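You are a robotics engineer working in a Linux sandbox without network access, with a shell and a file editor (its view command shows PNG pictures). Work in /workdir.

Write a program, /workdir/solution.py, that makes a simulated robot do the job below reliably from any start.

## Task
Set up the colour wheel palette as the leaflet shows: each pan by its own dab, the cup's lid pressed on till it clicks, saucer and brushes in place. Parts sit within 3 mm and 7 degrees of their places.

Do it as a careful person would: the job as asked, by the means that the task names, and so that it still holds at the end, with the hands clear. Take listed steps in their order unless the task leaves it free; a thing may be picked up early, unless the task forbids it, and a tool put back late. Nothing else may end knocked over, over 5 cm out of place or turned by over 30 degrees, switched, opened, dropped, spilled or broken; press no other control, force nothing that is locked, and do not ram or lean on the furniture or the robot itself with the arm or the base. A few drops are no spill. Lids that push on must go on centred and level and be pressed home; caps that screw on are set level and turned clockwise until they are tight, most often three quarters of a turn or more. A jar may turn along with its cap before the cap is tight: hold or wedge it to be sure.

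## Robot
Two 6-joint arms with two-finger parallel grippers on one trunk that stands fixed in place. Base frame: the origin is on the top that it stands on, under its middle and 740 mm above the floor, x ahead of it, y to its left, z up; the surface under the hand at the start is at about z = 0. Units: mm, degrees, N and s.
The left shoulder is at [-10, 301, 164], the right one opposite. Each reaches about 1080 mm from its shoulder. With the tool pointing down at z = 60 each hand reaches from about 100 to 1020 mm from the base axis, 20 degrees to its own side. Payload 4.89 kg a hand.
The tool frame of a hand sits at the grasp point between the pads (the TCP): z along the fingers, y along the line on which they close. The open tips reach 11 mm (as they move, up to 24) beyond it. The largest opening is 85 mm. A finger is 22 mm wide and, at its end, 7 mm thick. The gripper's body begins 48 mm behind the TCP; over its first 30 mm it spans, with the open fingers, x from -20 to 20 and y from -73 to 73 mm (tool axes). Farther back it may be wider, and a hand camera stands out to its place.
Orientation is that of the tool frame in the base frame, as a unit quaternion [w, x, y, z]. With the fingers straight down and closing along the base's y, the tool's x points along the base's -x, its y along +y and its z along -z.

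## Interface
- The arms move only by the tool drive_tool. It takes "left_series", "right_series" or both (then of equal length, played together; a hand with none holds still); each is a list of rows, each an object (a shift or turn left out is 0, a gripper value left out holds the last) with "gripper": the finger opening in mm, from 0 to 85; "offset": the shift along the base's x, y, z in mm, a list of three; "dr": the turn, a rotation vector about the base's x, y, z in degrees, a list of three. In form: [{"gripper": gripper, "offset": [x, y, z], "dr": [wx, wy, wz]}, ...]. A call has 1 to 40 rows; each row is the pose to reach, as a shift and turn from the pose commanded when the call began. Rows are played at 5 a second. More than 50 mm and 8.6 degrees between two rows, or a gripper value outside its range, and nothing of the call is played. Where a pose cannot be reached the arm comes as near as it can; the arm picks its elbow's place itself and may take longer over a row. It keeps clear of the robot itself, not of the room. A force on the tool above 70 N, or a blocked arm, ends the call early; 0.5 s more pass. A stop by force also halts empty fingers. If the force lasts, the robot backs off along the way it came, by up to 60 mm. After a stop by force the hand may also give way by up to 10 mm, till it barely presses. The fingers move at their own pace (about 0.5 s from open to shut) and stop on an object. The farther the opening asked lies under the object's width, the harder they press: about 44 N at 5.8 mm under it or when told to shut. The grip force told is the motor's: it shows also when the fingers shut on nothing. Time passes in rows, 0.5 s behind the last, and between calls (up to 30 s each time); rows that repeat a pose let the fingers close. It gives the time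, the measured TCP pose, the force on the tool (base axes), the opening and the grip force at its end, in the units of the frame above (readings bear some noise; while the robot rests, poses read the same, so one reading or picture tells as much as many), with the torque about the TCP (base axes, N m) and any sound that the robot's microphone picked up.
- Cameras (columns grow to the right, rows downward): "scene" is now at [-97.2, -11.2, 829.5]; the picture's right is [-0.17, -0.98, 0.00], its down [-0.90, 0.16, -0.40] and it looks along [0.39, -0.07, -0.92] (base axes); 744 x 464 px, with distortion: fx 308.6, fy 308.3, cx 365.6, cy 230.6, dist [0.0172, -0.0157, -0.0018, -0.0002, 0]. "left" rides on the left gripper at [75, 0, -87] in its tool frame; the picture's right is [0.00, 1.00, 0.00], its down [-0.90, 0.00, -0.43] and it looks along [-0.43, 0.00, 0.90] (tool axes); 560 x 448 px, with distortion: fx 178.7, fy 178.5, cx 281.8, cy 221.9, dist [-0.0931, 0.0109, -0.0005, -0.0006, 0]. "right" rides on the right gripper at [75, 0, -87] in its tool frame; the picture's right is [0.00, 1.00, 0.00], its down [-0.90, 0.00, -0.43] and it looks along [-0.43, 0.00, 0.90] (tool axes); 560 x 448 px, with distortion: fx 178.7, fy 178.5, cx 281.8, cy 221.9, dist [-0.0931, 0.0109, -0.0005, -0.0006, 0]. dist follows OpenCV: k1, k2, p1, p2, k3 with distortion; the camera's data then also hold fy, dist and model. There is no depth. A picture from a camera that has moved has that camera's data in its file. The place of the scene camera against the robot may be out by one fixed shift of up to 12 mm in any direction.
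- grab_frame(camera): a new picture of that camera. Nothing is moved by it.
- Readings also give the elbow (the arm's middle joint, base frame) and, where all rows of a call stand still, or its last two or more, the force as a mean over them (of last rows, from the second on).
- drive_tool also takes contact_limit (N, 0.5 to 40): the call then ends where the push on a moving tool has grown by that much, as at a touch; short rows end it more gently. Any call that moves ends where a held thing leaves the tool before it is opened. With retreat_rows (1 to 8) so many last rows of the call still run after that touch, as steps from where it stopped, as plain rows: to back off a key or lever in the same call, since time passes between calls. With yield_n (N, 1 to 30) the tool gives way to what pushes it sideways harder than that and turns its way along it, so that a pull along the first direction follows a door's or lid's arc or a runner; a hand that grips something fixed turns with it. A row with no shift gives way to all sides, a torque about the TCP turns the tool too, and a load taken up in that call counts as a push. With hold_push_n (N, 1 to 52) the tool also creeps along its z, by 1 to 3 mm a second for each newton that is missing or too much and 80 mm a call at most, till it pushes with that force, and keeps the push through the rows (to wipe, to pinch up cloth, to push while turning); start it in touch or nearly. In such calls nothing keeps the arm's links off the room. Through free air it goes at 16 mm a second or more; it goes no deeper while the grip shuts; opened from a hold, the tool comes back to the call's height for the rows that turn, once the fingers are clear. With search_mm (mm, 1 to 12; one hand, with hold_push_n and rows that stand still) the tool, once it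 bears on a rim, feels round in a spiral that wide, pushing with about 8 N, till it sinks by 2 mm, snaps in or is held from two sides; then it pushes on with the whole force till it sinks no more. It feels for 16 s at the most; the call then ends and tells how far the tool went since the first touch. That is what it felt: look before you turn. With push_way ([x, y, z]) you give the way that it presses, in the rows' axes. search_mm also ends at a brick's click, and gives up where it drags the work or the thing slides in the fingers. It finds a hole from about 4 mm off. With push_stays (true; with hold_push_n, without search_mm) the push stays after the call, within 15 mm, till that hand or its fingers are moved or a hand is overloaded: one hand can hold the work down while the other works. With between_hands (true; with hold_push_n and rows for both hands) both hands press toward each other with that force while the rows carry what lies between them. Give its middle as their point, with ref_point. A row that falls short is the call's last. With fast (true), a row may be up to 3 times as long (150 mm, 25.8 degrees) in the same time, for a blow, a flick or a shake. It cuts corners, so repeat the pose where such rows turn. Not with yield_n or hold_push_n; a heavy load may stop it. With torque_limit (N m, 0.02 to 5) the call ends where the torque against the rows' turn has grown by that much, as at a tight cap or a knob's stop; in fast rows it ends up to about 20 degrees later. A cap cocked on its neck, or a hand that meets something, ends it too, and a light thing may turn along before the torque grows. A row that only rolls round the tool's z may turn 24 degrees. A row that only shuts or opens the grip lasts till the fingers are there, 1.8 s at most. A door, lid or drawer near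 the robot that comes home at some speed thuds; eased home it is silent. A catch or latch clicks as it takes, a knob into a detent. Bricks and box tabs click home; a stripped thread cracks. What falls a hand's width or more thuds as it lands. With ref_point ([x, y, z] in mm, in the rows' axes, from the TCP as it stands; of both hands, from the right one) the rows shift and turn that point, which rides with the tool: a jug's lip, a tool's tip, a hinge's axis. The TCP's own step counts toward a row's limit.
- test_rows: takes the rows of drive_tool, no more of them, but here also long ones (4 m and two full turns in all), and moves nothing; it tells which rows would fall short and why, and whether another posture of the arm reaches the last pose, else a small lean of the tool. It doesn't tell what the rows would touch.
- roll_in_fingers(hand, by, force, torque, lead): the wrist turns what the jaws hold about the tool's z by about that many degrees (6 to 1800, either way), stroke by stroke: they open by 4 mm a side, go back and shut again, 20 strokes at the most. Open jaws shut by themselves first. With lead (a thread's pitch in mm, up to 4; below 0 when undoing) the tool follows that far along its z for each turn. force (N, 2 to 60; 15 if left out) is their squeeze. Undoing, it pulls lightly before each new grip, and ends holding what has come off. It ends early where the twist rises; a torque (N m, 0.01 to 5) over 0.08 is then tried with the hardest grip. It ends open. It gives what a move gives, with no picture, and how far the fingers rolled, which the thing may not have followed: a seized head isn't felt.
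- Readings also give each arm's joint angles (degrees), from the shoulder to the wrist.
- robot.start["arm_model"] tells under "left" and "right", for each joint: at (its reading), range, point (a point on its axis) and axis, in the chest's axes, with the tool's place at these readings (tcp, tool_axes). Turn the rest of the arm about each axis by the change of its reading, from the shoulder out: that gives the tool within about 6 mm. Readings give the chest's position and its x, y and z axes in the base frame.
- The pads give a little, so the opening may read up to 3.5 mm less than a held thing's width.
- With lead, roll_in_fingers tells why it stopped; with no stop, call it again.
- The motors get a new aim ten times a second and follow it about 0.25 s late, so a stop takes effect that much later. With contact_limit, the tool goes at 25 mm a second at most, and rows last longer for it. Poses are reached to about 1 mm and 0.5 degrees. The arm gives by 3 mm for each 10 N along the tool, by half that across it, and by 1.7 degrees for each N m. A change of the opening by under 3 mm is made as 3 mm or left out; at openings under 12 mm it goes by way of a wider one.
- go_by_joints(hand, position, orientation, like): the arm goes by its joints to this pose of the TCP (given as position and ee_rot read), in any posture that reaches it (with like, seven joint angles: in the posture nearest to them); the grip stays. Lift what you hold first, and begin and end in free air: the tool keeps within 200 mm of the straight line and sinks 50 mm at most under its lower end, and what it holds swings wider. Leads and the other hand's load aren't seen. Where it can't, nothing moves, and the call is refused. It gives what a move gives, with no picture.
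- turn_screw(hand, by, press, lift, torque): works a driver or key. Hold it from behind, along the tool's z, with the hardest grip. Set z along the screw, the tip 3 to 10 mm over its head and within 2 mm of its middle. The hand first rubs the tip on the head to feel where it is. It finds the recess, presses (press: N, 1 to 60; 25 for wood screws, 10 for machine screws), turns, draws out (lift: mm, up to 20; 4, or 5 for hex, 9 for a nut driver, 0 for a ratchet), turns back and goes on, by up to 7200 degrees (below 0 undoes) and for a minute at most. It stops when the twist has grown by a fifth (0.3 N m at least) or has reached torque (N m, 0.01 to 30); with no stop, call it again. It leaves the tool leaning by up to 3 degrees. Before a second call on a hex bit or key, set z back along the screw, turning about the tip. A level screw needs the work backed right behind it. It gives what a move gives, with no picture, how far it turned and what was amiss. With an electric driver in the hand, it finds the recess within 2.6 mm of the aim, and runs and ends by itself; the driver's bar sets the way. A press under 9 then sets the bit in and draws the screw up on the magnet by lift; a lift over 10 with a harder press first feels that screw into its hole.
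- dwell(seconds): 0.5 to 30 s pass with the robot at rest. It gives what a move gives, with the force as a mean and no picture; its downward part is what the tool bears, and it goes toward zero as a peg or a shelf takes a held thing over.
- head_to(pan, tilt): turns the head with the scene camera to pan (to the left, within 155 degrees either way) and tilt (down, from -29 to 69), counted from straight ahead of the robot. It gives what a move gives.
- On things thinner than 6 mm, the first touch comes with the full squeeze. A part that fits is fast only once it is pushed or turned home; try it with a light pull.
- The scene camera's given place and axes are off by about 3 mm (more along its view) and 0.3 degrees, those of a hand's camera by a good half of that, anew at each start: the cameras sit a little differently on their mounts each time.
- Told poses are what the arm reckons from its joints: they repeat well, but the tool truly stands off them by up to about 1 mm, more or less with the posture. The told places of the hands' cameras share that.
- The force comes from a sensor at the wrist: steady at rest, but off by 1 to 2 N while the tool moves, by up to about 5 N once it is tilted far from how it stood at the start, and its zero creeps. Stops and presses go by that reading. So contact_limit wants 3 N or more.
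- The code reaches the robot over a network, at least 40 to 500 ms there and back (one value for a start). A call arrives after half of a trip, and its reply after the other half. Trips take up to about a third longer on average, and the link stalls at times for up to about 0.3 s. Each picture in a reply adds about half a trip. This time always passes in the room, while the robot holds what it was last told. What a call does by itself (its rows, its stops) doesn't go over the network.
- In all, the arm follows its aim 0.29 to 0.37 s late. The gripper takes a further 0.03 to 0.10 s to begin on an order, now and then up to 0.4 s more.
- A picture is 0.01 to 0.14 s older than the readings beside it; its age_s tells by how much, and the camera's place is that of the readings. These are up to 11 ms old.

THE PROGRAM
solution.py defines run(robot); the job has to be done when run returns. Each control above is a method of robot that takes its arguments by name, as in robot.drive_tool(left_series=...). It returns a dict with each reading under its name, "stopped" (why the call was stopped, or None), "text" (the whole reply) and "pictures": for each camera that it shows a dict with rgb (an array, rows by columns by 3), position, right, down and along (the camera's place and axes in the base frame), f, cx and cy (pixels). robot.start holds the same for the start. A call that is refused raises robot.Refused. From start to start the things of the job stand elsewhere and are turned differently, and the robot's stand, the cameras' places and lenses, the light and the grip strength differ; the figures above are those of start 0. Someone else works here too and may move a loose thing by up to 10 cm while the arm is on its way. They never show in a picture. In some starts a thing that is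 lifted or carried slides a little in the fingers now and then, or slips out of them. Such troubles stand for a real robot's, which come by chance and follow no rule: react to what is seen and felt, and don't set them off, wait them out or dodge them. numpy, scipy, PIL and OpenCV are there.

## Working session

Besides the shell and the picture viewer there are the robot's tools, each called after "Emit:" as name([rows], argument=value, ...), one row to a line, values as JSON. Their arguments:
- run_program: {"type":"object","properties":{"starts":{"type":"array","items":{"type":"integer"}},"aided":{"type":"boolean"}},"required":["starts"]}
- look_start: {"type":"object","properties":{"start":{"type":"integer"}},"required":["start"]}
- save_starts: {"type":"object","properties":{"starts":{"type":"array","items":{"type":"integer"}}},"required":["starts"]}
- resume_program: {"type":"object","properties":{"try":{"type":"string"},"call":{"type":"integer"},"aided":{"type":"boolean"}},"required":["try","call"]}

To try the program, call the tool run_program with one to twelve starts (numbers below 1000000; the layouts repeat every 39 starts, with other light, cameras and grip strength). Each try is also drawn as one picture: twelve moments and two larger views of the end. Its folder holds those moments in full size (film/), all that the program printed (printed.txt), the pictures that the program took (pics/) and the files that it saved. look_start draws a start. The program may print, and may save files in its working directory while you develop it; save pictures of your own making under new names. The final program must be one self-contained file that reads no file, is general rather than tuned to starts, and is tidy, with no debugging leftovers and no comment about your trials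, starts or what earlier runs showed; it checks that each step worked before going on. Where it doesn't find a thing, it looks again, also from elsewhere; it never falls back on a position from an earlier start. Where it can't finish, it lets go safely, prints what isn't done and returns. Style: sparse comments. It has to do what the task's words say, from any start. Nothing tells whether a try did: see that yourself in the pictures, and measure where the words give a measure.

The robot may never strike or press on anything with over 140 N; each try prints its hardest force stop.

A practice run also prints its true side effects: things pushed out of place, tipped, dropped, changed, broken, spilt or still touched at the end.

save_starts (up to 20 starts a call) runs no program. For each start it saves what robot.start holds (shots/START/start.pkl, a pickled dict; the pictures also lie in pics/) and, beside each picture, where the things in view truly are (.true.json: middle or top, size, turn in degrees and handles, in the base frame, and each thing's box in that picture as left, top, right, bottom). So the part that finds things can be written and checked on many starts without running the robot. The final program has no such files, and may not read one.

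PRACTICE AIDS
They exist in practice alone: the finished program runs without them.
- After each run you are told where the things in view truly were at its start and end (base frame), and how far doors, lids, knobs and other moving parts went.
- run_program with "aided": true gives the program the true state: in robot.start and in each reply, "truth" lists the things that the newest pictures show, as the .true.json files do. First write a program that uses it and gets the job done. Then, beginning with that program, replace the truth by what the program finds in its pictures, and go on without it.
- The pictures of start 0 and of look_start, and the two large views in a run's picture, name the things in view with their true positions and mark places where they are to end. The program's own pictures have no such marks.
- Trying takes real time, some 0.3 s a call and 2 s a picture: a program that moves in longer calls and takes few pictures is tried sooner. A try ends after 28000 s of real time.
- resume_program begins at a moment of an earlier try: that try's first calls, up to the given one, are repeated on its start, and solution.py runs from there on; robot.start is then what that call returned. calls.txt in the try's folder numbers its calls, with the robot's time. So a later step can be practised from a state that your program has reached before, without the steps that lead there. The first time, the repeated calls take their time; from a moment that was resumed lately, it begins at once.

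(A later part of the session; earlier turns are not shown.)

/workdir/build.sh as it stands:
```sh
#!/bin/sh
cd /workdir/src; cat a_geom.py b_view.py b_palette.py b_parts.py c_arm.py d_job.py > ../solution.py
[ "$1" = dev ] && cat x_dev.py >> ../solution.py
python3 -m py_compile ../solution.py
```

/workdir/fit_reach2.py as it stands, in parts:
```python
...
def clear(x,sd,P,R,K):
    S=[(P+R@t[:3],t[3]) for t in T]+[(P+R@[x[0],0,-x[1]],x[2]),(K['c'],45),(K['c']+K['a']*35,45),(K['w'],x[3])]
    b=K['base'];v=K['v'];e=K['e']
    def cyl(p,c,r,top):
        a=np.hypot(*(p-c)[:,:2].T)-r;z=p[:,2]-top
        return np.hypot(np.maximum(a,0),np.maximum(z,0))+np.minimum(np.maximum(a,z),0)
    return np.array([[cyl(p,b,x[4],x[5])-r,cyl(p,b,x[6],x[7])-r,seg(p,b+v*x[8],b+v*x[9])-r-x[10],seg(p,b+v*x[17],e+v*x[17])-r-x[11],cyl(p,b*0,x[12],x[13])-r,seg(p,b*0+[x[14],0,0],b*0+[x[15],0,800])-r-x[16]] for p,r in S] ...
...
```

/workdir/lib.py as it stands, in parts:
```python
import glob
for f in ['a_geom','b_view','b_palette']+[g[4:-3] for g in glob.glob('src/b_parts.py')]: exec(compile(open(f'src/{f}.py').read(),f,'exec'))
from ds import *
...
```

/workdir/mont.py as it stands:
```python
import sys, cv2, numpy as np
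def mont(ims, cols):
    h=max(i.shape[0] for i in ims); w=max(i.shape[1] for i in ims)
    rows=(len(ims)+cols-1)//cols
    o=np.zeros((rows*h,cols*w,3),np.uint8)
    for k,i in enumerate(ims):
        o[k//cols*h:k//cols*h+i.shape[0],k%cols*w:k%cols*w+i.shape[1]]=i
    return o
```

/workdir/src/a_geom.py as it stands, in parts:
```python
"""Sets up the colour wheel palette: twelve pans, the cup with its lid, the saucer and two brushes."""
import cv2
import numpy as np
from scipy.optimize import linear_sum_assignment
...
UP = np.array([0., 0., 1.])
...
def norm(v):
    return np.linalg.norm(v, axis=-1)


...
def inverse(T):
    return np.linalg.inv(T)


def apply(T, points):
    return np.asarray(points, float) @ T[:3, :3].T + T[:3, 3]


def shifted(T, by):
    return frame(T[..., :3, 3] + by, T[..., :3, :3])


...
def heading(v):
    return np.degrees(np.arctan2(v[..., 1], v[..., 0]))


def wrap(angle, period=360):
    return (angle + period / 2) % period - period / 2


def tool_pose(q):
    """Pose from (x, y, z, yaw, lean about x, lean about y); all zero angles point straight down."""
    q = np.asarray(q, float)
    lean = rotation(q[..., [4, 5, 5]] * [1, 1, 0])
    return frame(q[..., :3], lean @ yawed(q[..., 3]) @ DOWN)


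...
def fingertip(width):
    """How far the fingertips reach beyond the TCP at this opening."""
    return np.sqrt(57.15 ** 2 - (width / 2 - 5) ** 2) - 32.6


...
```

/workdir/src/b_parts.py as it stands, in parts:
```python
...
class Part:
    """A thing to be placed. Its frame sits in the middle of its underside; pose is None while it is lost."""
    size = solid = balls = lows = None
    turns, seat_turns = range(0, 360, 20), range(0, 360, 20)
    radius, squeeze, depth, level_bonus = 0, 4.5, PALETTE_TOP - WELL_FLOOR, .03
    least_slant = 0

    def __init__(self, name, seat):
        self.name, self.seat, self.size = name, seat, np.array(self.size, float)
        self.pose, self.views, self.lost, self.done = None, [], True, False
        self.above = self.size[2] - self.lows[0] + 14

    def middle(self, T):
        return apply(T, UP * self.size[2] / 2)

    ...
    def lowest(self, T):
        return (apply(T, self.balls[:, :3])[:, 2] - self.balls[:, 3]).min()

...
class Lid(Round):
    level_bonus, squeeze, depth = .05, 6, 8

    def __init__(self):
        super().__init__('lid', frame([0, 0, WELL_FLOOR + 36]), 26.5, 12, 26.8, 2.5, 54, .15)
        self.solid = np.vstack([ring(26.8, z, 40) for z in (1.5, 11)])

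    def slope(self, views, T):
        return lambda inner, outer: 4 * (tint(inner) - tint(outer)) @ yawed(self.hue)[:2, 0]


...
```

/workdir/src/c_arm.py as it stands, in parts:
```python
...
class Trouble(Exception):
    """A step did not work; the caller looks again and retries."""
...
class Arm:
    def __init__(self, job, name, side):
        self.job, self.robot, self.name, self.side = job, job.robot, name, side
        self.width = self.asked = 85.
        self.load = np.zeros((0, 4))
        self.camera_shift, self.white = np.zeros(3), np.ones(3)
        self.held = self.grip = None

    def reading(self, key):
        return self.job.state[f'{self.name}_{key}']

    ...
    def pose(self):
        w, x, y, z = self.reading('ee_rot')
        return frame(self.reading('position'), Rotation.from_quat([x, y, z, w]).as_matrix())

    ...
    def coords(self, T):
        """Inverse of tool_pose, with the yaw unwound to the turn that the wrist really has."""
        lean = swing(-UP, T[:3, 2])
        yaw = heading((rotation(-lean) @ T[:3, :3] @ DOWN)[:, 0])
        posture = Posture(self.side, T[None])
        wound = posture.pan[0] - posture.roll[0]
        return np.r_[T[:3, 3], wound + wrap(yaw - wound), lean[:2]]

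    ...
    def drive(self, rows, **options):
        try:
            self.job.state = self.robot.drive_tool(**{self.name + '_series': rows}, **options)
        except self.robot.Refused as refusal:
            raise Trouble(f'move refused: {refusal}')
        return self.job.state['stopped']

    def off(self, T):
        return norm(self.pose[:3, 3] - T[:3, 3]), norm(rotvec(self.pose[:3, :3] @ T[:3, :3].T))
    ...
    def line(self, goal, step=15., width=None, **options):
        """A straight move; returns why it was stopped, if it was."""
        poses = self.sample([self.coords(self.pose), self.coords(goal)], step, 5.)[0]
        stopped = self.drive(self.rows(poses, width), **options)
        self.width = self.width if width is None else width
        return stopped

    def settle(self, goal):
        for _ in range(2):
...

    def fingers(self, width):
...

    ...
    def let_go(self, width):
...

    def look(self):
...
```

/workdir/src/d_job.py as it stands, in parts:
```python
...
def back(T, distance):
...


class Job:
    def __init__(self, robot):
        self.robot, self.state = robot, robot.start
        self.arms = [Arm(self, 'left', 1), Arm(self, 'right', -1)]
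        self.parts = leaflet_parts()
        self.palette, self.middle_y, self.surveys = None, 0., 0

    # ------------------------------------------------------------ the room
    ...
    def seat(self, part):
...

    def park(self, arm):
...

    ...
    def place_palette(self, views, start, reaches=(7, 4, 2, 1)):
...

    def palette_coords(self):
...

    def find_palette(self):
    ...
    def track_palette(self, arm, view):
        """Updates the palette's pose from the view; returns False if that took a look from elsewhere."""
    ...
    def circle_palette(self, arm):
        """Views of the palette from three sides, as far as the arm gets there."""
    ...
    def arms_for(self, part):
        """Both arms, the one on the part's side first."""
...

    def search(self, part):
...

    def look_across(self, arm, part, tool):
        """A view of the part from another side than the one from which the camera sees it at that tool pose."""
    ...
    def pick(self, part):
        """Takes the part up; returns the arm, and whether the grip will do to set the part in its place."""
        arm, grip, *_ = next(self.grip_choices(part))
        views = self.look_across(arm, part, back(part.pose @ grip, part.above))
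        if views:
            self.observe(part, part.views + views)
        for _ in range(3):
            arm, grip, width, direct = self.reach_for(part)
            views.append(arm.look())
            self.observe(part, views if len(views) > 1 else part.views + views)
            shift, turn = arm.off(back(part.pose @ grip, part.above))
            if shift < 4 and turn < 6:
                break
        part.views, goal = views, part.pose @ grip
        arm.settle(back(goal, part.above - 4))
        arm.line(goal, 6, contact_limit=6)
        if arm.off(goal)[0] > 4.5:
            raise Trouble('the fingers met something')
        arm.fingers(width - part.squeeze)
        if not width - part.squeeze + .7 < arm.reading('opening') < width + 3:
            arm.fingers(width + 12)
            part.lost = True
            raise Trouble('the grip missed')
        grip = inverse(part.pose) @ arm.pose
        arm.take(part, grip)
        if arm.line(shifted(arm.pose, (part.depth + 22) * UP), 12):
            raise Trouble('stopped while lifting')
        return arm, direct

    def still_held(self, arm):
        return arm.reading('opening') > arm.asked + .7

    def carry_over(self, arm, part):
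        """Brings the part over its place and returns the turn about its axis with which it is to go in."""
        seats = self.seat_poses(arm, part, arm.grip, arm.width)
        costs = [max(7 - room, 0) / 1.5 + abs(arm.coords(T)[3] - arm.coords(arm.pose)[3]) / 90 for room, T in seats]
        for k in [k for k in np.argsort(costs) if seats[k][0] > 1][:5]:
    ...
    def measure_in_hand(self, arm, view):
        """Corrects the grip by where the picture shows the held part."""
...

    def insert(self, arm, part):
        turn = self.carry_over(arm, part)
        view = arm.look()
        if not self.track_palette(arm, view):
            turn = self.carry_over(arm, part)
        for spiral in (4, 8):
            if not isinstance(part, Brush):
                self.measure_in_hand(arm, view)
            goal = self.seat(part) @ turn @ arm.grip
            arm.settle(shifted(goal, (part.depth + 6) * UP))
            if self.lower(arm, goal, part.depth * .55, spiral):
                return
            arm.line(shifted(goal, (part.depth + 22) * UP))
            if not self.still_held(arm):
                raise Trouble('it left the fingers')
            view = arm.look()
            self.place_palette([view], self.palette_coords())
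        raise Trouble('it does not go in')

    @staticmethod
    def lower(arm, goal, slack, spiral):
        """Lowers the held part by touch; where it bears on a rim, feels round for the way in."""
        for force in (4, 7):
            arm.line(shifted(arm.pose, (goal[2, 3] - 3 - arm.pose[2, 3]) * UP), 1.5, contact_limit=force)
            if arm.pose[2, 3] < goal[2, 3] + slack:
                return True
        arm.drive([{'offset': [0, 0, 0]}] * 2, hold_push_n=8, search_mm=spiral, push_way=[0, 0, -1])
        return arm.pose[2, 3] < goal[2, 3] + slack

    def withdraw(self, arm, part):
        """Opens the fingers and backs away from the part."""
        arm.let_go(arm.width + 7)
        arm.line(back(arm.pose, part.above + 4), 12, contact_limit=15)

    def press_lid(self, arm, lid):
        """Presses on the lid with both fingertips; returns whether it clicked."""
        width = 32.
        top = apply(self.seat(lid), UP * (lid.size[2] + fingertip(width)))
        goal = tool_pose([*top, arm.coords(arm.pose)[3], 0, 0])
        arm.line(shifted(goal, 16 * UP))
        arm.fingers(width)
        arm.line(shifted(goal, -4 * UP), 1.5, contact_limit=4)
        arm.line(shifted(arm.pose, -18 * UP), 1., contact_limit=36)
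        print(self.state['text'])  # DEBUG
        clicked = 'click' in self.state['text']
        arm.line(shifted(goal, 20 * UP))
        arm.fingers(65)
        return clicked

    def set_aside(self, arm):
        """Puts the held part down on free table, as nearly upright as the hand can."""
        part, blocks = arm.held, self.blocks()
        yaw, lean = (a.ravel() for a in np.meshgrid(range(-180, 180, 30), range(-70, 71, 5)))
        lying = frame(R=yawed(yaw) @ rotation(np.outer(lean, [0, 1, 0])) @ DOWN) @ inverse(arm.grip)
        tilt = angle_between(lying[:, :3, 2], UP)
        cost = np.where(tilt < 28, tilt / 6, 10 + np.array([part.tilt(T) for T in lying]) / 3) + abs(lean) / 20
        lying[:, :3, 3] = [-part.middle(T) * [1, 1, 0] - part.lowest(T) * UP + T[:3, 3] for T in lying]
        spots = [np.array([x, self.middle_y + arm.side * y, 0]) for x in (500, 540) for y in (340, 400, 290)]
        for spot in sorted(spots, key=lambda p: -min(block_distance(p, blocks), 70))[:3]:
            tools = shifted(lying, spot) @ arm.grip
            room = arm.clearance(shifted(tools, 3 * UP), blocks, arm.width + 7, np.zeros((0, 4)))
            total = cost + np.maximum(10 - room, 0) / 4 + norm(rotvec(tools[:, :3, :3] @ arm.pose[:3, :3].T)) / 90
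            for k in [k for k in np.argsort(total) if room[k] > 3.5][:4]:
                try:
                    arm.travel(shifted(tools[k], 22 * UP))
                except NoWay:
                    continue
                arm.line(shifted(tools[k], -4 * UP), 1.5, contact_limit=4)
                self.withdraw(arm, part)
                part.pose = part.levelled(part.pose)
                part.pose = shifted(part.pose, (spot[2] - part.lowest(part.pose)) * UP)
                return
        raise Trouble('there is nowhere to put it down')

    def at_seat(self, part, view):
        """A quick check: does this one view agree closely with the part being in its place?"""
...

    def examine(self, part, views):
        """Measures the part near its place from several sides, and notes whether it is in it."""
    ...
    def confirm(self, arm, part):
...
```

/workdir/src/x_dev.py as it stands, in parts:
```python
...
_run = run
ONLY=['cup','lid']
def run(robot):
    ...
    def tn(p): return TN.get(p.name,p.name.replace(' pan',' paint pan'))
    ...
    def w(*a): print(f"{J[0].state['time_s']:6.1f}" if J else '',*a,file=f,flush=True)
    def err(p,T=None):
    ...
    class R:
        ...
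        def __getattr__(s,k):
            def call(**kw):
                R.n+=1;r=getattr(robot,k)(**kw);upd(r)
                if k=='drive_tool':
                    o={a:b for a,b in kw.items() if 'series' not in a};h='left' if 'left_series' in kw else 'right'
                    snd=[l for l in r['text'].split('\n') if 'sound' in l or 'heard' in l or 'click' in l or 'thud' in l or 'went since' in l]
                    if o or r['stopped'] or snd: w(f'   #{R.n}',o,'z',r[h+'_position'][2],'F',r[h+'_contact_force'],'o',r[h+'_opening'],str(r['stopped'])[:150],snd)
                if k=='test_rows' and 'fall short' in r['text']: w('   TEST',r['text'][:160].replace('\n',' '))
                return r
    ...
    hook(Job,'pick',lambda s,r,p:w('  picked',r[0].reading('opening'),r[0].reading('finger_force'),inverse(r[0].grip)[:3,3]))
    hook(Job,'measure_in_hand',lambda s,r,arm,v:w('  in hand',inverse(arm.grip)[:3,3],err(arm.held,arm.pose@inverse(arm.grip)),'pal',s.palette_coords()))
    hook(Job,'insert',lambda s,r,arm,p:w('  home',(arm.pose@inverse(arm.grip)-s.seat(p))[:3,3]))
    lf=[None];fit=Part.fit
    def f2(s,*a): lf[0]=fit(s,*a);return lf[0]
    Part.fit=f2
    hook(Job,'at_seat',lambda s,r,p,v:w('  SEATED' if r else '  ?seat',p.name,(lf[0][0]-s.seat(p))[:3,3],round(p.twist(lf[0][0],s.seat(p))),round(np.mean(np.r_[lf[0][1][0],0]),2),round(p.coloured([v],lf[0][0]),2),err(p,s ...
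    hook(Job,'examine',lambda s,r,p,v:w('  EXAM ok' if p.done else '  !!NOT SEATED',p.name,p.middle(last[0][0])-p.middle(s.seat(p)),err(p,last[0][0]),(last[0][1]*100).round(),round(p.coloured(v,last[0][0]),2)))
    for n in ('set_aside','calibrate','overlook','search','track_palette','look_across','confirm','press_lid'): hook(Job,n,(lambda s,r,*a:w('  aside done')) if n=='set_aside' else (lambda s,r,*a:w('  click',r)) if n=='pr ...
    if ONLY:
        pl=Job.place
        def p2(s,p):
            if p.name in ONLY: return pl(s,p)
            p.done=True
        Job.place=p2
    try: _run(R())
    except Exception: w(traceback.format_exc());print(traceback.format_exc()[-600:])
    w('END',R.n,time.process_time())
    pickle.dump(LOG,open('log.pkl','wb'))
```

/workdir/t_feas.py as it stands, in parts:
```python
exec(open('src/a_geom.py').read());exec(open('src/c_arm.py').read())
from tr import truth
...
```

```bash
cd /workdir && cat src/d_job.py | tail -n +420; cat dev.py; for s in 3 23 4; do grep -A8 -B4 "hold_push_n" runs/013_start$s/log.txt | cut -c1-420 | sed 's/the commanded pose.*measured one//; s/stopped in row.*asked;//' ; echo; done
```

```text
    def at_seat(self, part, view):
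        """A quick check: does this one view agree closely with the part being in its place?"""
        seat = self.seat(part)
        T, backing = part.fit([view], seat, NARROW, lambda T: np.r_[T[2, 3] - seat[2, 3], T[:2, 2] * 50] * 3)
        return (len(backing[0]) > 8 and backing[0].mean() > .5 and norm((T - seat)[:2, 3]) < 2.5
                and part.twist(T, seat) < 6 and part.coloured([view], T) > .5)

    def examine(self, part, views):
        """Measures the part near its place from several sides, and notes whether it is in it."""
        seat = self.seat(part)
        T, backing = part.measure(views, seat)
        part.lost = not (np.nanmax(np.r_[backing, 0]) > .33 and part.coloured(views, T) > .5)
        part.done = (not part.lost and norm(part.middle(T) - part.middle(seat)) < 3.5
                     and part.tilt(T) < 9 and part.twist(T, seat) < 7)
        part.pose, part.views = (seat if part.done or part.lost else T), list(views)

    def confirm(self, arm, part):
        part.pose, views = self.seat(part), [arm.look()]
        self.place_palette(views, self.palette_coords())
        part.done = self.at_seat(part, views[0])
        if not part.done:
            views += self.look_across(arm, part, arm.pose)
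            self.place_palette(views, self.palette_coords())
            self.examine(part, views)

    def place(self, part):
        """One try at bringing the part to its place, or a step nearer to it."""
        if part.lost:
            self.search(part)
        arm, direct = self.pick(part)
        if not direct:
            return self.set_aside(arm)
        self.insert(arm, part)
        self.withdraw(arm, part)
        if isinstance(part, Lid):
            self.press_lid(arm, part)
        self.confirm(arm, part)

    def recover(self):
        """After a failed step: puts down what is held and gets the fingers clear."""
        for arm in self.arms:
            try:
                if arm.held and self.still_held(arm):
                    self.set_aside(arm)
                elif arm.held:
                    arm.held.lost = True
                    arm.let_go(arm.width)
                if arm.pose[2, 3] < 110:
                    arm.line(back(arm.pose, 40), contact_limit=15)
            except Trouble as trouble:
                print(f'{arm.name} hand: {trouble}')

    def work(self):
        self.find_palette()
        self.survey(self.arms)
        for part in self.parts:
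            for _ in range(6):
                if part.done:
                    break
                try:
                    self.place(part)
                except Trouble as trouble:
                    print(f'{part.name}: {trouble}')
                    self.recover()
        for arm in self.arms:
            self.park(arm)


def run(robot):
    job = Job(robot)
    try:
        job.work()
    except Trouble as trouble:
        print(f'Stopped: {trouble}')
    undone = [part.name for part in job.parts if not part.done]
    print('Not done: ' + ', '.join(undone) if undone else 'Everything is in its place.')
import glob,pickle,sys,time
for f in ['a_geom','b_view','b_palette','b_parts','c_arm','d_job']: exec(compile(open(f'src/{f}.py').read(),f,'exec'))
from mont import mont
np.set_printoptions(precision=2,suppress=True,linewidth=200)
class FA: pass
def dviews(r):
    L=pickle.load(open(f'runs/{r}/log.pkl','rb'));A={h:FA() for h in ('left','right')};V=[]
    for l in L:
        v=View.__new__(View);v.__dict__.update(l['view']);v.raw=v.rgb;v.rgb=v.rgb.astype(np.float32);a=v.arm=A[l['hand']];a.camera_shift=l['shift'];a.white=l['white']
        v.__dict__.update({k:l[k] for k in ('hand','tag','truth','n','palette','grip','poses')});V.append(v)
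    return V
TN={'cup':'water cup','lid':'splash lid','saucer':'glazed saucer'}
def tname(p): return TN.get(p.name,p.name.replace(' pan',' paint pan'))
PARTS={p.name:p for p in leaflet_parts()}
def crop(v,c3,draw=(),W=250,mm=90,label=''):
    c=v.project(np.array([c3],float))[0];w=int(mm*v.scale(np.array(c3,float)));k=W/w
    im=cv2.resize(cv2.getRectSubPix(v.raw,(w,w),tuple(map(float,c))),(W,W),interpolation=cv2.INTER_CUBIC)
    for col,P in draw:
        for p in v.project(P): cv2.circle(im,tuple(map(int,((p-c+w/2)*k-.5).round())),1,col,-1)
    cv2.putText(im,label or f'{v.n} {v.tag[:14]}',(3,12),0,.4,(0,0,255));return im
def save(ims,cols,f='tmp/a.png'): cv2.imwrite(f,mont(ims,cols)[...,::-1])
  88.2   picked 53.5 25.4 [ 2.  -0.5 24.3]
  91.5   in hand [ 3.4 -0.4 24.4] [328.4 -40.5  81. ] t2 err [ -36.6 -380.5   69. ] y0 truetilt 0 pal [329.1 -39.1 -90.7]
  92.9    #77 {'contact_limit': 4} z 77.2 F [0.0, 0.1, 0.0] o 53.5  the commanded pose now lies on the row's line, as far along as th []
  94.9    #78 {'contact_limit': 7} z 75.6 F [-0.3, 0.0, 0.9] o 53.5  the commanded pose now lies on the row's line, as far along as th []
  96.7    #79 {'hold_push_n': 8, 'search_mm': 4, 'push_way': [0, 0, -1]} z 72.0 F [-2.2, 0.0, 0.1] o 53.5 stopped in row 2 (left hand): it sank and bears again, or is held from two sides;  ['the left tool went since the first touch: [1.7, 1.2, -2.9]', 'heard: snap']
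 109.1   home [1.8 0.7 2.3]
 110.4    #81 {'contact_limit': 15} z 99.6 F [0.0, -0.1, -0.4] o 60.8 None []
 114.9    #84 {'contact_limit': 4} z 81.0 F [0.1, -0.6, 1.2] o 31.5  the commanded pose now lies on the row's line, as far along as t []
 118.3    #85 {'contact_limit': 36} z 81.0 F [-0.2, 0.3, 3.4] o 29.2  the commanded pose now lies on the row's line, as far along as t []
 125.5   click False
 125.5   SEATED lid [-0.2  0.1 -0. ] 0 0.74 1.0 [329.  -39.6  51. ] t0 err [ -36.  -379.6   39. ] y0 truetilt 0
 128.8 END 90 8.187067935

  97.1   picked 52.3 20.3 [ 4.8  0.1 27.8]
 100.8   in hand [ 7.3  0.4 27.9] [309.2 -33.1  80.3] t2 err [ -91.8 -398.1   70.3] y0 truetilt 9 pal [310.3 -30.7 -90.4]
 102.7    #72 {'contact_limit': 4} z 80.6 F [0.4, 0.0, 1.4] o 52.3  the commanded pose now lies on the row's line, as far along as th []
 105.2    #73 {'contact_limit': 7} z 80.4 F [0.3, 0.6, 0.9] o 52.3  the commanded pose now lies on the row's line, as far along as th []
 106.8    #74 {'hold_push_n': 8, 'search_mm': 4, 'push_way': [0, 0, -1]} z 75.0 F [2.3, 0.1, 0.7] o 52.3 stopped in row 2 (left hand): it sank and bears again, or is held from two sides;  ['the left tool went since the first touch: [-0.7, 2.8, -0.8]', 'heard: snap']
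 116.3   home [-0.2  2.2  1.1]
 117.8    #76 {'contact_limit': 15} z 101.7 F [1.2, 1.2, -0.9] o 60.1 None []
 122.8    #79 {'contact_limit': 4} z 81.0 F [0.5, 0.2, 1.1] o 32.0  the commanded pose now lies on the row's line, as far along as t []
 126.2    #80 {'contact_limit': 36} z 81.3 F [1.0, -0.6, 3.3] o 27.7  the commanded pose now lies on the row's line, as far along as t []
 133.9   click False
 133.9   SEATED lid [ 0.6 -0.7 -0.1] 0 0.7 1.0 [310.3 -30.4  51. ] t0 err [ -90.7 -395.4   41. ] y0 truetilt 9
 137.6 END 85 7.814834268

  86.5   picked 53.7 42.5 [ 4.7 -0.4 24.6]
  90.0   in hand [ 5.9  0.2 24.5] [307.9 -98.8  80.4] t2 err [ -55.1 -399.8   68.4] y0 truetilt 0 pal [309.  -97.6 -88.4]
  91.3    #77 {'contact_limit': 4} z 77.2 F [-0.3, 0.9, 0.9] o 53.7  the commanded pose now lies on the row's line, as far along as th []
  93.5    #78 {'contact_limit': 7} z 76.4 F [-0.1, 0.8, 0.1] o 53.7  the commanded pose now lies on the row's line, as far along as th []
  95.0    #79 {'hold_push_n': 8, 'search_mm': 4, 'push_way': [0, 0, -1]} z 72.8 F [-1.6, -6.0, 7.7] o 53.7 None ['the left tool went since the first touch: [0.3, 4.4, -2.4]']
 112.2   home [0.8 3.3 2.6]
 114.4    #81 {'contact_limit': 15} z 95.1 F [-0.1, 1.5, -1.0] o 60.5 None []
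 118.9    #84 {'contact_limit': 4} z 82.7 F [0.0, -0.2, 1.5] o 32.4  the commanded pose now lies on the row's line, as far along as t []
 122.0    #85 {'contact_limit': 36} z 81.9 F [1.3, 0.0, 3.8] o 29.2  the commanded pose now lies on the row's line, as far along as t ['heard: snap']
 129.6   click False
 129.6   SEATED lid [-0.4  0.1 -0. ] 0 0.76 1.0 [309.1 -97.9  51. ] t0 err [ -53.9 -398.9   39. ] y0 truetilt 0
 132.7 END 90 8.246036534
```

```bash
cd /workdir && sed -n '74,80p' runs/013_start3/calls.txt | cut -c1-200; cat > solution.py <<'EOF'
import numpy as np
def run(robot):
    st=[robot.start]
    def pos(): return np.array(st[0]['left_position'])
    def go(goal,step=15,**o):
        d=np.array(goal)-pos();n=int(np.linalg.norm(d)/step)+1
        st[0]=robot.drive_tool(left_series=[{'offset':(d*(k+1)/n).tolist()} for k in range(n)],**o)
        h=[l for l in st[0]['text'].split('\n') if 'heard' in l]
        return h
    p0=pos();print(p0,[k for k in st[0] if 'left' not in k and 'right' not in k])
    for off in ((0,0),(1.5,0),(-1.5,0),(0,1.5),(0,-1.5),(3,0),(-3,0),(0,3),(0,-3)):
        a=p0+np.r_[off,0];go(a);go(a)
        out=[]
        for f in (3,6):
            h=go(np.r_[pos()[:2],67],1.5,contact_limit=f);out.append((round(pos()[2],1),np.round(pos()[:2]-p0[:2],1).tolist(),h))
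        print(off,out)
        go(np.r_[pos()[:2],p0[2]],5)
        if any(o[2] for o in out): break
EOF
```

```text
74 91.6 s test_rows
75 91.7 s grab_frame
76 92.9 s drive_tool
77 94.9 s drive_tool
78 96.7 s drive_tool
79 109.1 s drive_tool
80 110.4 s drive_tool
```

Emit:
resume_program(try="013_start3", call=76)

```text
start 3: the program ran to its end; ended at 153 s after 45 calls; force stops 0; side effects: wheel lid is still touched; picture: runs/014_start3/film.png
truly, at the start (base frame, mm): colour wheel palette middle [328.0, -28.0, 18.0], turned -91.0 degrees; blue paint pan middle [180.0, 338.0, 14.0], turned -143.0 degrees; orange paint pan middle [192.0, 254.0, 14.0], turned -139.0 degrees; black paint pan middle [236.0, 182.0, 14.0], turned 126.0 degrees; green paint pan middle [276.0, 374.0, 14.0], turned -56.0 degrees; pink paint pan middle [282.0, 282.0, 14.0], turned 4.0 degrees; grey paint pan middle [289.0, 214.0, 14.0], turned 9.0 degrees; red paint pan middle [185.0, -229.0, 14.0], turned -121.0 degrees; teal paint pan middle [214.0, -324.0, 14.0], turned -8.0 degrees; brown paint pan middle [219.0, -392.0, 14.0], turned 6.0 degrees; yellow paint pan middle [243.0, -277.0, 14.0], turned -10.0 degrees; purple paint pan middle [299.0, -329.0, 14.0], turned 76.0 degrees; beige paint pan middle [278.0, -430.0, 13.0], turned 100.0 degrees; wash brush middle [360.0, -327.0, 76.0], turned -86.0 degrees; quill brush middle [364.0, -389.0, 76.0], turned -86.0 degrees; water cup middle [365.0, 255.0, 28.0], turned -105.0 degrees
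truly, at the end (base frame, mm): colour wheel palette middle [328.0, -28.0, 18.0], turned -91.0 degrees; blue paint pan middle [180.0, 338.0, 14.0], turned -143.0 degrees; orange paint pan middle [192.0, 254.0, 14.0], turned -139.0 degrees; black paint pan middle [236.0, 182.0, 14.0], turned 126.0 degrees; green paint pan middle [276.0, 374.0, 14.0], turned -56.0 degrees; pink paint pan middle [282.0, 282.0, 14.0], turned 4.0 degrees; grey paint pan middle [289.0, 214.0, 14.0], turned 9.0 degrees; red paint pan middle [185.0, -229.0, 14.0], turned -121.0 degrees; teal paint pan middle [214.0, -324.0, 14.0], turned -8.0 degrees; brown paint pan middle [219.0, -392.0, 14.0], turned 6.0 degrees; yellow paint pan middle [243.0, -277.0, 14.0], turned -10.0 degrees; purple paint pan middle [299.0, -329.0, 14.0], turned 76.0 degrees; beige paint pan middle [278.0, -430.0, 13.0], turned 100.0 degrees; wash brush middle [360.0, -327.0, 76.0], turned -86.0 degrees; quill brush middle [364.0, -389.0, 76.0], turned -86.0 degrees; water cup middle [329.0, -40.0, 31.0], turned -98.0 degrees
[329.5 -37.9  83.5] ['stopped', 'text', 'time_s', 'chest position', 'chest axes', 'head pan, tilt', 'pictures', 'arm_model']
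(0, 0) [(np.float64(77.3), [0.2, -0.1], []), (np.float64(75.3), [0.3, -0.7], [])]
(1.5, 0) [(np.float64(76.3), [0.9, 0.6], []), (np.float64(75.4), [1.0, 0.1], [])]
(-1.5, 0) [(np.float64(79.7), [-1.4, 0.2], []), (np.float64(78.2), [-1.0, -0.6], [])]
(0, 1.5) [(np.float64(77.1), [0.6, 1.8], []), (np.float64(76.3), [0.5, 1.6], [])]
(0, -1.5) [(np.float64(75.5), [-0.3, -1.0], []), (np.float64(73.8), [-0.4, -1.6], [])]
(3, 0) [(np.float64(77.3), [3.2, 0.9], []), (np.float64(77.1), [3.1, 0.9], [])]
(-3, 0) [(np.float64(78.0), [-2.8, -0.2], []), (np.float64(77.8), [-2.5, -0.6], [])]
(0, 3) [(np.float64(77.5), [0.3, 2.9], []), (np.float64(77.4), [0.4, 2.6], [])]
(0, -3) [(np.float64(77.6), [-0.5, -3.5], []), (np.float64(77.6), [-0.5, -3.6], [])]
```

```bash
cd /workdir && ls runs/012_start3 runs/012_start3/film; ls runs/012_start3/pics | head -5; ls runs/012_start3/pics | wc -l; du -sh runs; df -h /workdir | tail -1; tail -3 runs/012_start3/log.txt | cut -c1-200; nproc
```

```text
runs/012_start3:
calls.txt
film
film.png
log.pkl
log.txt
pics
printed.txt
solution.py

runs/012_start3/film:
00_0s.png
01_44s.png
02_74s.png
03_122s.png
04_178s.png
05_228s.png
06_319s.png
07_397s.png
08_555s.png
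09_776s.png
10_869s.png
11_970s.png
000_left.json
000_left.png
000_right.json
000_right.png
000_scene.json
300
1.4G	runs
/dev/vda        252G  2.9G   79G   4% /
 961.7    #801 {'contact_limit': 15} z 191.5 F [0.3, 0.0, 0.3] o 18.8 None []
 965.8   SEATED wash brush [ 0.8  0.6 -0. ] [ 358.8 -163.6   79. ] t0 err [ 0.8 -1.6 -0. ] y0 truetilt 0 [68.] 0.61
 969.8 END 804 44.953886908
2
```

```bash
cd /workdir && python3 - <<'EOF'
import re
def sub(f,a,b,n=1):
    s=open(f).read();assert s.count(a)>=1,(f,a);open(f,'w').write(s.replace(a,b) if n==0 else s.replace(a,b,n))
C,D,P='src/c_arm.py','src/d_job.py','src/b_parts.py'
sub(C,"""            raise Trouble(f'move refused: {refusal}')
""","""            raise Trouble(f'move refused: {refusal}')
        if isinstance(self.held or self.pressing, Lid) and re.search('heard:.*(snap|click)', self.job.state['text']):
            self.job.lid.clicked = True
""")
sub(C,"self.held = self.grip = None","self.held = self.grip = self.pressing = None")
sub('src/a_geom.py',"import cv2\n","import re\n\nimport cv2\n")
sub(C,"        if isinstance(self.held or self.pressing, Lid) and re.search('heard:.*(snap|click)', self.job.state['text']):\n            self.job.lid.clicked = True\n",
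"        self.job.clicked |= bool(re.search('heard:.*(snap|click)', self.job.state['text']))\n")
sub(C,"self.held = self.grip = self.pressing = None","self.held = self.grip = None")
sub(P,"    least_slant = 0\n","    least_slant, pushes = 0, (4, 7)\n")
sub(P,"    level_bonus, squeeze, depth = .05, 6, 8\n","    level_bonus, squeeze, depth, pushes = .05, 6, 8, (4, 8, 16)\n")
s=open(D).read()
s=s.replace("""        self.palette, self.middle_y, self.surveys = None, 0., 0
""","""        self.cup, self.lid = (next(part for part in self.parts if part.name == name) for name in ('cup', 'lid'))
        self.palette, self.middle_y, self.surveys, self.clicked = None, 0., 0, False
""")
a=s.index("    def insert(self, arm, part):");b=s.index("    def withdraw(")
s=s[:a]+'''    def insert(self, arm, part):
        turn = self.carry_over(arm, part)
        view = arm.look()
        if not self.track_palette(arm, view):
            turn = self.carry_over(arm, part)
        for spiral in (4, 8):
            self.check_hold(arm)
            if not isinstance(part, Brush):
                self.measure_in_hand(arm, view)
            goal = self.seat(part) @ turn @ arm.grip
            arm.settle(shifted(goal, (part.depth + 6) * UP))
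            if self.lower(arm, part, goal, spiral):
                return
            arm.line(shifted(goal, (part.depth + 22) * UP))
            view = arm.look()
            self.place_palette([view], self.palette_coords())
        raise Trouble('it does not go in')

    def lower(self, arm, part, goal, spiral):
        """Lowers the held part by touch; where it bears on a rim, feels round for the way in."""
        def is_in():
            return arm.pose[2, 3] < goal[2, 3] + part.depth * .55 or (part is self.lid and self.clicked)

        self.clicked &= part is not self.lid
        for force in part.pushes:
            arm.line(shifted(arm.pose, (goal[2, 3] - 4 - arm.pose[2, 3]) * UP), 1.5, contact_limit=force)
            self.check_hold(arm)
            if is_in():
                return True
        arm.drive([{'offset': [0, 0, 0]}] * 2, hold_push_n=8, search_mm=spiral, push_way=[0, 0, -1])
        return is_in()

'''+s[b:]
a=s.index("    def press_lid(");b=s.index("    def set_aside(")
s=s[:a]+'''    def press_lid(self, arm):
        """Presses on the lid with both fingertips."""
        width = 32.
        top = apply(self.seat(self.lid), UP * (self.lid.size[2] + fingertip(width)))
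        goal = tool_pose([*top, arm.coords(arm.pose)[3], 0, 0])
        arm.line(shifted(goal, 16 * UP))
        arm.fingers(width)
        arm.line(shifted(goal, -4 * UP), 1.5, contact_limit=4)
        arm.line(shifted(arm.pose, -18 * UP), 1., contact_limit=36)
        arm.line(shifted(goal, 20 * UP))
        arm.fingers(65)

'''+s[b:]
s=s.replace('''        return arm.reading('opening') > arm.asked + .7
''','''        return arm.reading('opening') > arm.asked + .7

    def check_hold(self, arm):
        if not self.still_held(arm):
            raise Trouble('it left the fingers')
''')
s=s.replace('''            raise Trouble('stopped while lifting')
''','''            raise Trouble('stopped while lifting')
        self.check_hold(arm)
''')
a=s.index("    def confirm(self")
s=s[:a]+'''    def confirm(self, arm, part):
        """Checks from where the hand is, and in doubt from a second side, that the part is in its place."""
        part.pose, views = self.seat(part), [arm.look()]
        self.place_palette(views, self.palette_coords())
        part.done = self.at_seat(part, views[0])
        if not part.done:
            views += self.look_across(arm, part, arm.pose)
            self.place_palette(views, self.palette_coords())
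            self.examine(part, views)

    def inspect(self, part):
        """Brings a hand's camera close to the part's place and checks it."""
        part.pose = self.seat(part)
        for arm in self.arms_for(part):
            self.park(arm.other)
            if self.look_across(arm, part, arm.pose):
                return self.confirm(arm, part)

    def review(self):
        """Looks all placed parts over once more."""
        arm = min(self.arms, key=lambda arm: norm((arm.pose - self.palette)[:2, 3]))
        self.park(arm.other)
        views = self.circle_palette(arm)
        if views:
            self.track_palette(arm, views[-1])
            self.place_palette(views, self.palette_coords())
        for part in self.parts:
            covered = part is self.cup and self.lid.done
            if part.done and not covered and not any(self.at_seat(part, view) for view in views):
                self.inspect(part)

    def place(self, part):
        """One try at bringing the part to its place, or a step nearer to it."""
        if part.lost:
            self.search(part)
        if part is not self.lid and norm(part.middle(part.pose) - part.middle(self.seat(part))) < 5:
            self.inspect(part)
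            if part.done or part.lost:
                return
        arm, direct = self.pick(part)
        if not direct:
            return self.set_aside(arm)
        self.insert(arm, part)
        self.withdraw(arm, part)
        if part is self.lid and not self.clicked:
            self.press_lid(arm)
        self.confirm(arm, part)
        if part is self.lid and not self.clicked:
            part.done = False
            raise Trouble('it did not click')

    def put_down(self, arm):
        try:
            self.set_aside(arm)
        except Trouble:
            if arm.held:
                arm.line(shifted(arm.pose, -(arm.held.lowest(arm.pose @ inverse(arm.grip)) + 3) * UP), 6, contact_limit=5)
                self.withdraw(arm, arm.held)

    def recover(self):
        """After a failed step: puts down what is held and gets the fingers clear."""
        for arm in self.arms:
            try:
                if arm.held and self.still_held(arm):
                    self.put_down(arm)
                elif arm.held:
                    arm.held.lost = True
                    arm.let_go(arm.width)
                if arm.pose[2, 3] < 110:
                    arm.line(back(arm.pose, 40), contact_limit=15)
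            except Trouble as trouble:
                print(f'{arm.name} hand: {trouble}')

    def attempt(self, what, step, *args):
        try:
            step(*args)
            return True
        except (Trouble, ValueError, IndexError, cv2.error) as trouble:
            print(f'{what}: {trouble}')
            self.recover()
            return False

    def wants_work(self, part):
        return not part.done and (part is not self.lid or (self.cup.done and not part.clicked_on))

    def work(self):
        self.find_palette()
        any(self.attempt('survey', self.survey, self.arms, variant) for variant in range(3))
        for _ in range(3):
            for part in self.parts:
                for _ in range(6):
                    if self.wants_work(part):
                        self.attempt(part.name, self.place, part)
            self.attempt('last look', self.review)
            if not any(self.wants_work(part) for part in self.parts):
                break
        for arm in self.arms:
            self.attempt(arm.name + ' hand', self.park, arm)


def run(robot):
    job = Job(robot)
    job.attempt('stopped', job.work)
    undone = [part.name for part in job.parts if not part.done]
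    print('Not done: ' + ', '.join(undone) if undone else 'Everything is in its place.')
'''
s=s.replace("(self.cup.done and not part.clicked_on)","(self.cup.done and not self.clicked)")
s=s.replace("        self.clicked &= part is not self.lid\n","")
open(D,'w').write(s)
sub(C,"        self.job.clicked |= bool(re.search('heard:.*(snap|click)', self.job.state['text']))\n",
"        if self.job.cup.done and re.search('heard:.*(snap|click)', self.job.state['text']):\n            self.job.clicked = True\n")
X='src/x_dev.py'
sub(X,"ONLY=['cup','lid']","ONLY=[]")
sub(X,"str(r['stopped'])[:150],snd)","re.sub(r'; the commanded.*|\\(\\w+ hand\\)|stopped in|the force on the tool changed by as much as was asked','',str(r['stopped']))[:110],snd)")
sub(X,"(lambda s,r,*a:w('  click',r)) if n=='press_lid' else None)","(lambda s,r,*a:w('  click',s.clicked)) if n=='press_lid' else (lambda s,r,*a:w(f'  {\"review\"} done')) if n=='review' else None)")
sub(X,"'confirm','press_lid')","'confirm','press_lid','review','inspect')")
sub(X,"    w('END',R.n,time.process_time())","""    job=J[0]
    for p in job.parts:
        u=TR.get(tn(p));S=job.seat(p)
        if u and (norm(p.middle(S)-u['centre'])>2.6 or u['tilt']>4 or (not p.radius and abs(wrap(heading(S[:3,0])-u['yaw'],180))>5)): w('FINAL off',p.name,err(p,S))
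    w('END',R.n,time.process_time())""")
EOF
./build.sh dev && grep -n "clicked" solution.py | head -20
```

```text
792:            self.job.clicked = True
928:        self.palette, self.middle_y, self.surveys, self.clicked = None, 0., 0, False
1287:            return arm.pose[2, 3] < goal[2, 3] + part.depth * .55 or (part is self.lid and self.clicked)
1399:        if part is self.lid and not self.clicked:
1402:        if part is self.lid and not self.clicked:
1438:        return not part.done and (part is not self.lid or (self.cup.done and not self.clicked))
1531:    for n in ('set_aside','calibrate','overlook','search','track_palette','look_across','confirm','press_lid','review','inspect'): hook(Job,n,(lambda s,r,*a:w('  aside done')) if n=='set_aside' else (lambda s,r,*a:w('  click',s.clicked)) if n=='press_lid' else (lambda s,r,*a:w(f'  {"review"} done')) if n=='review' else None)
```

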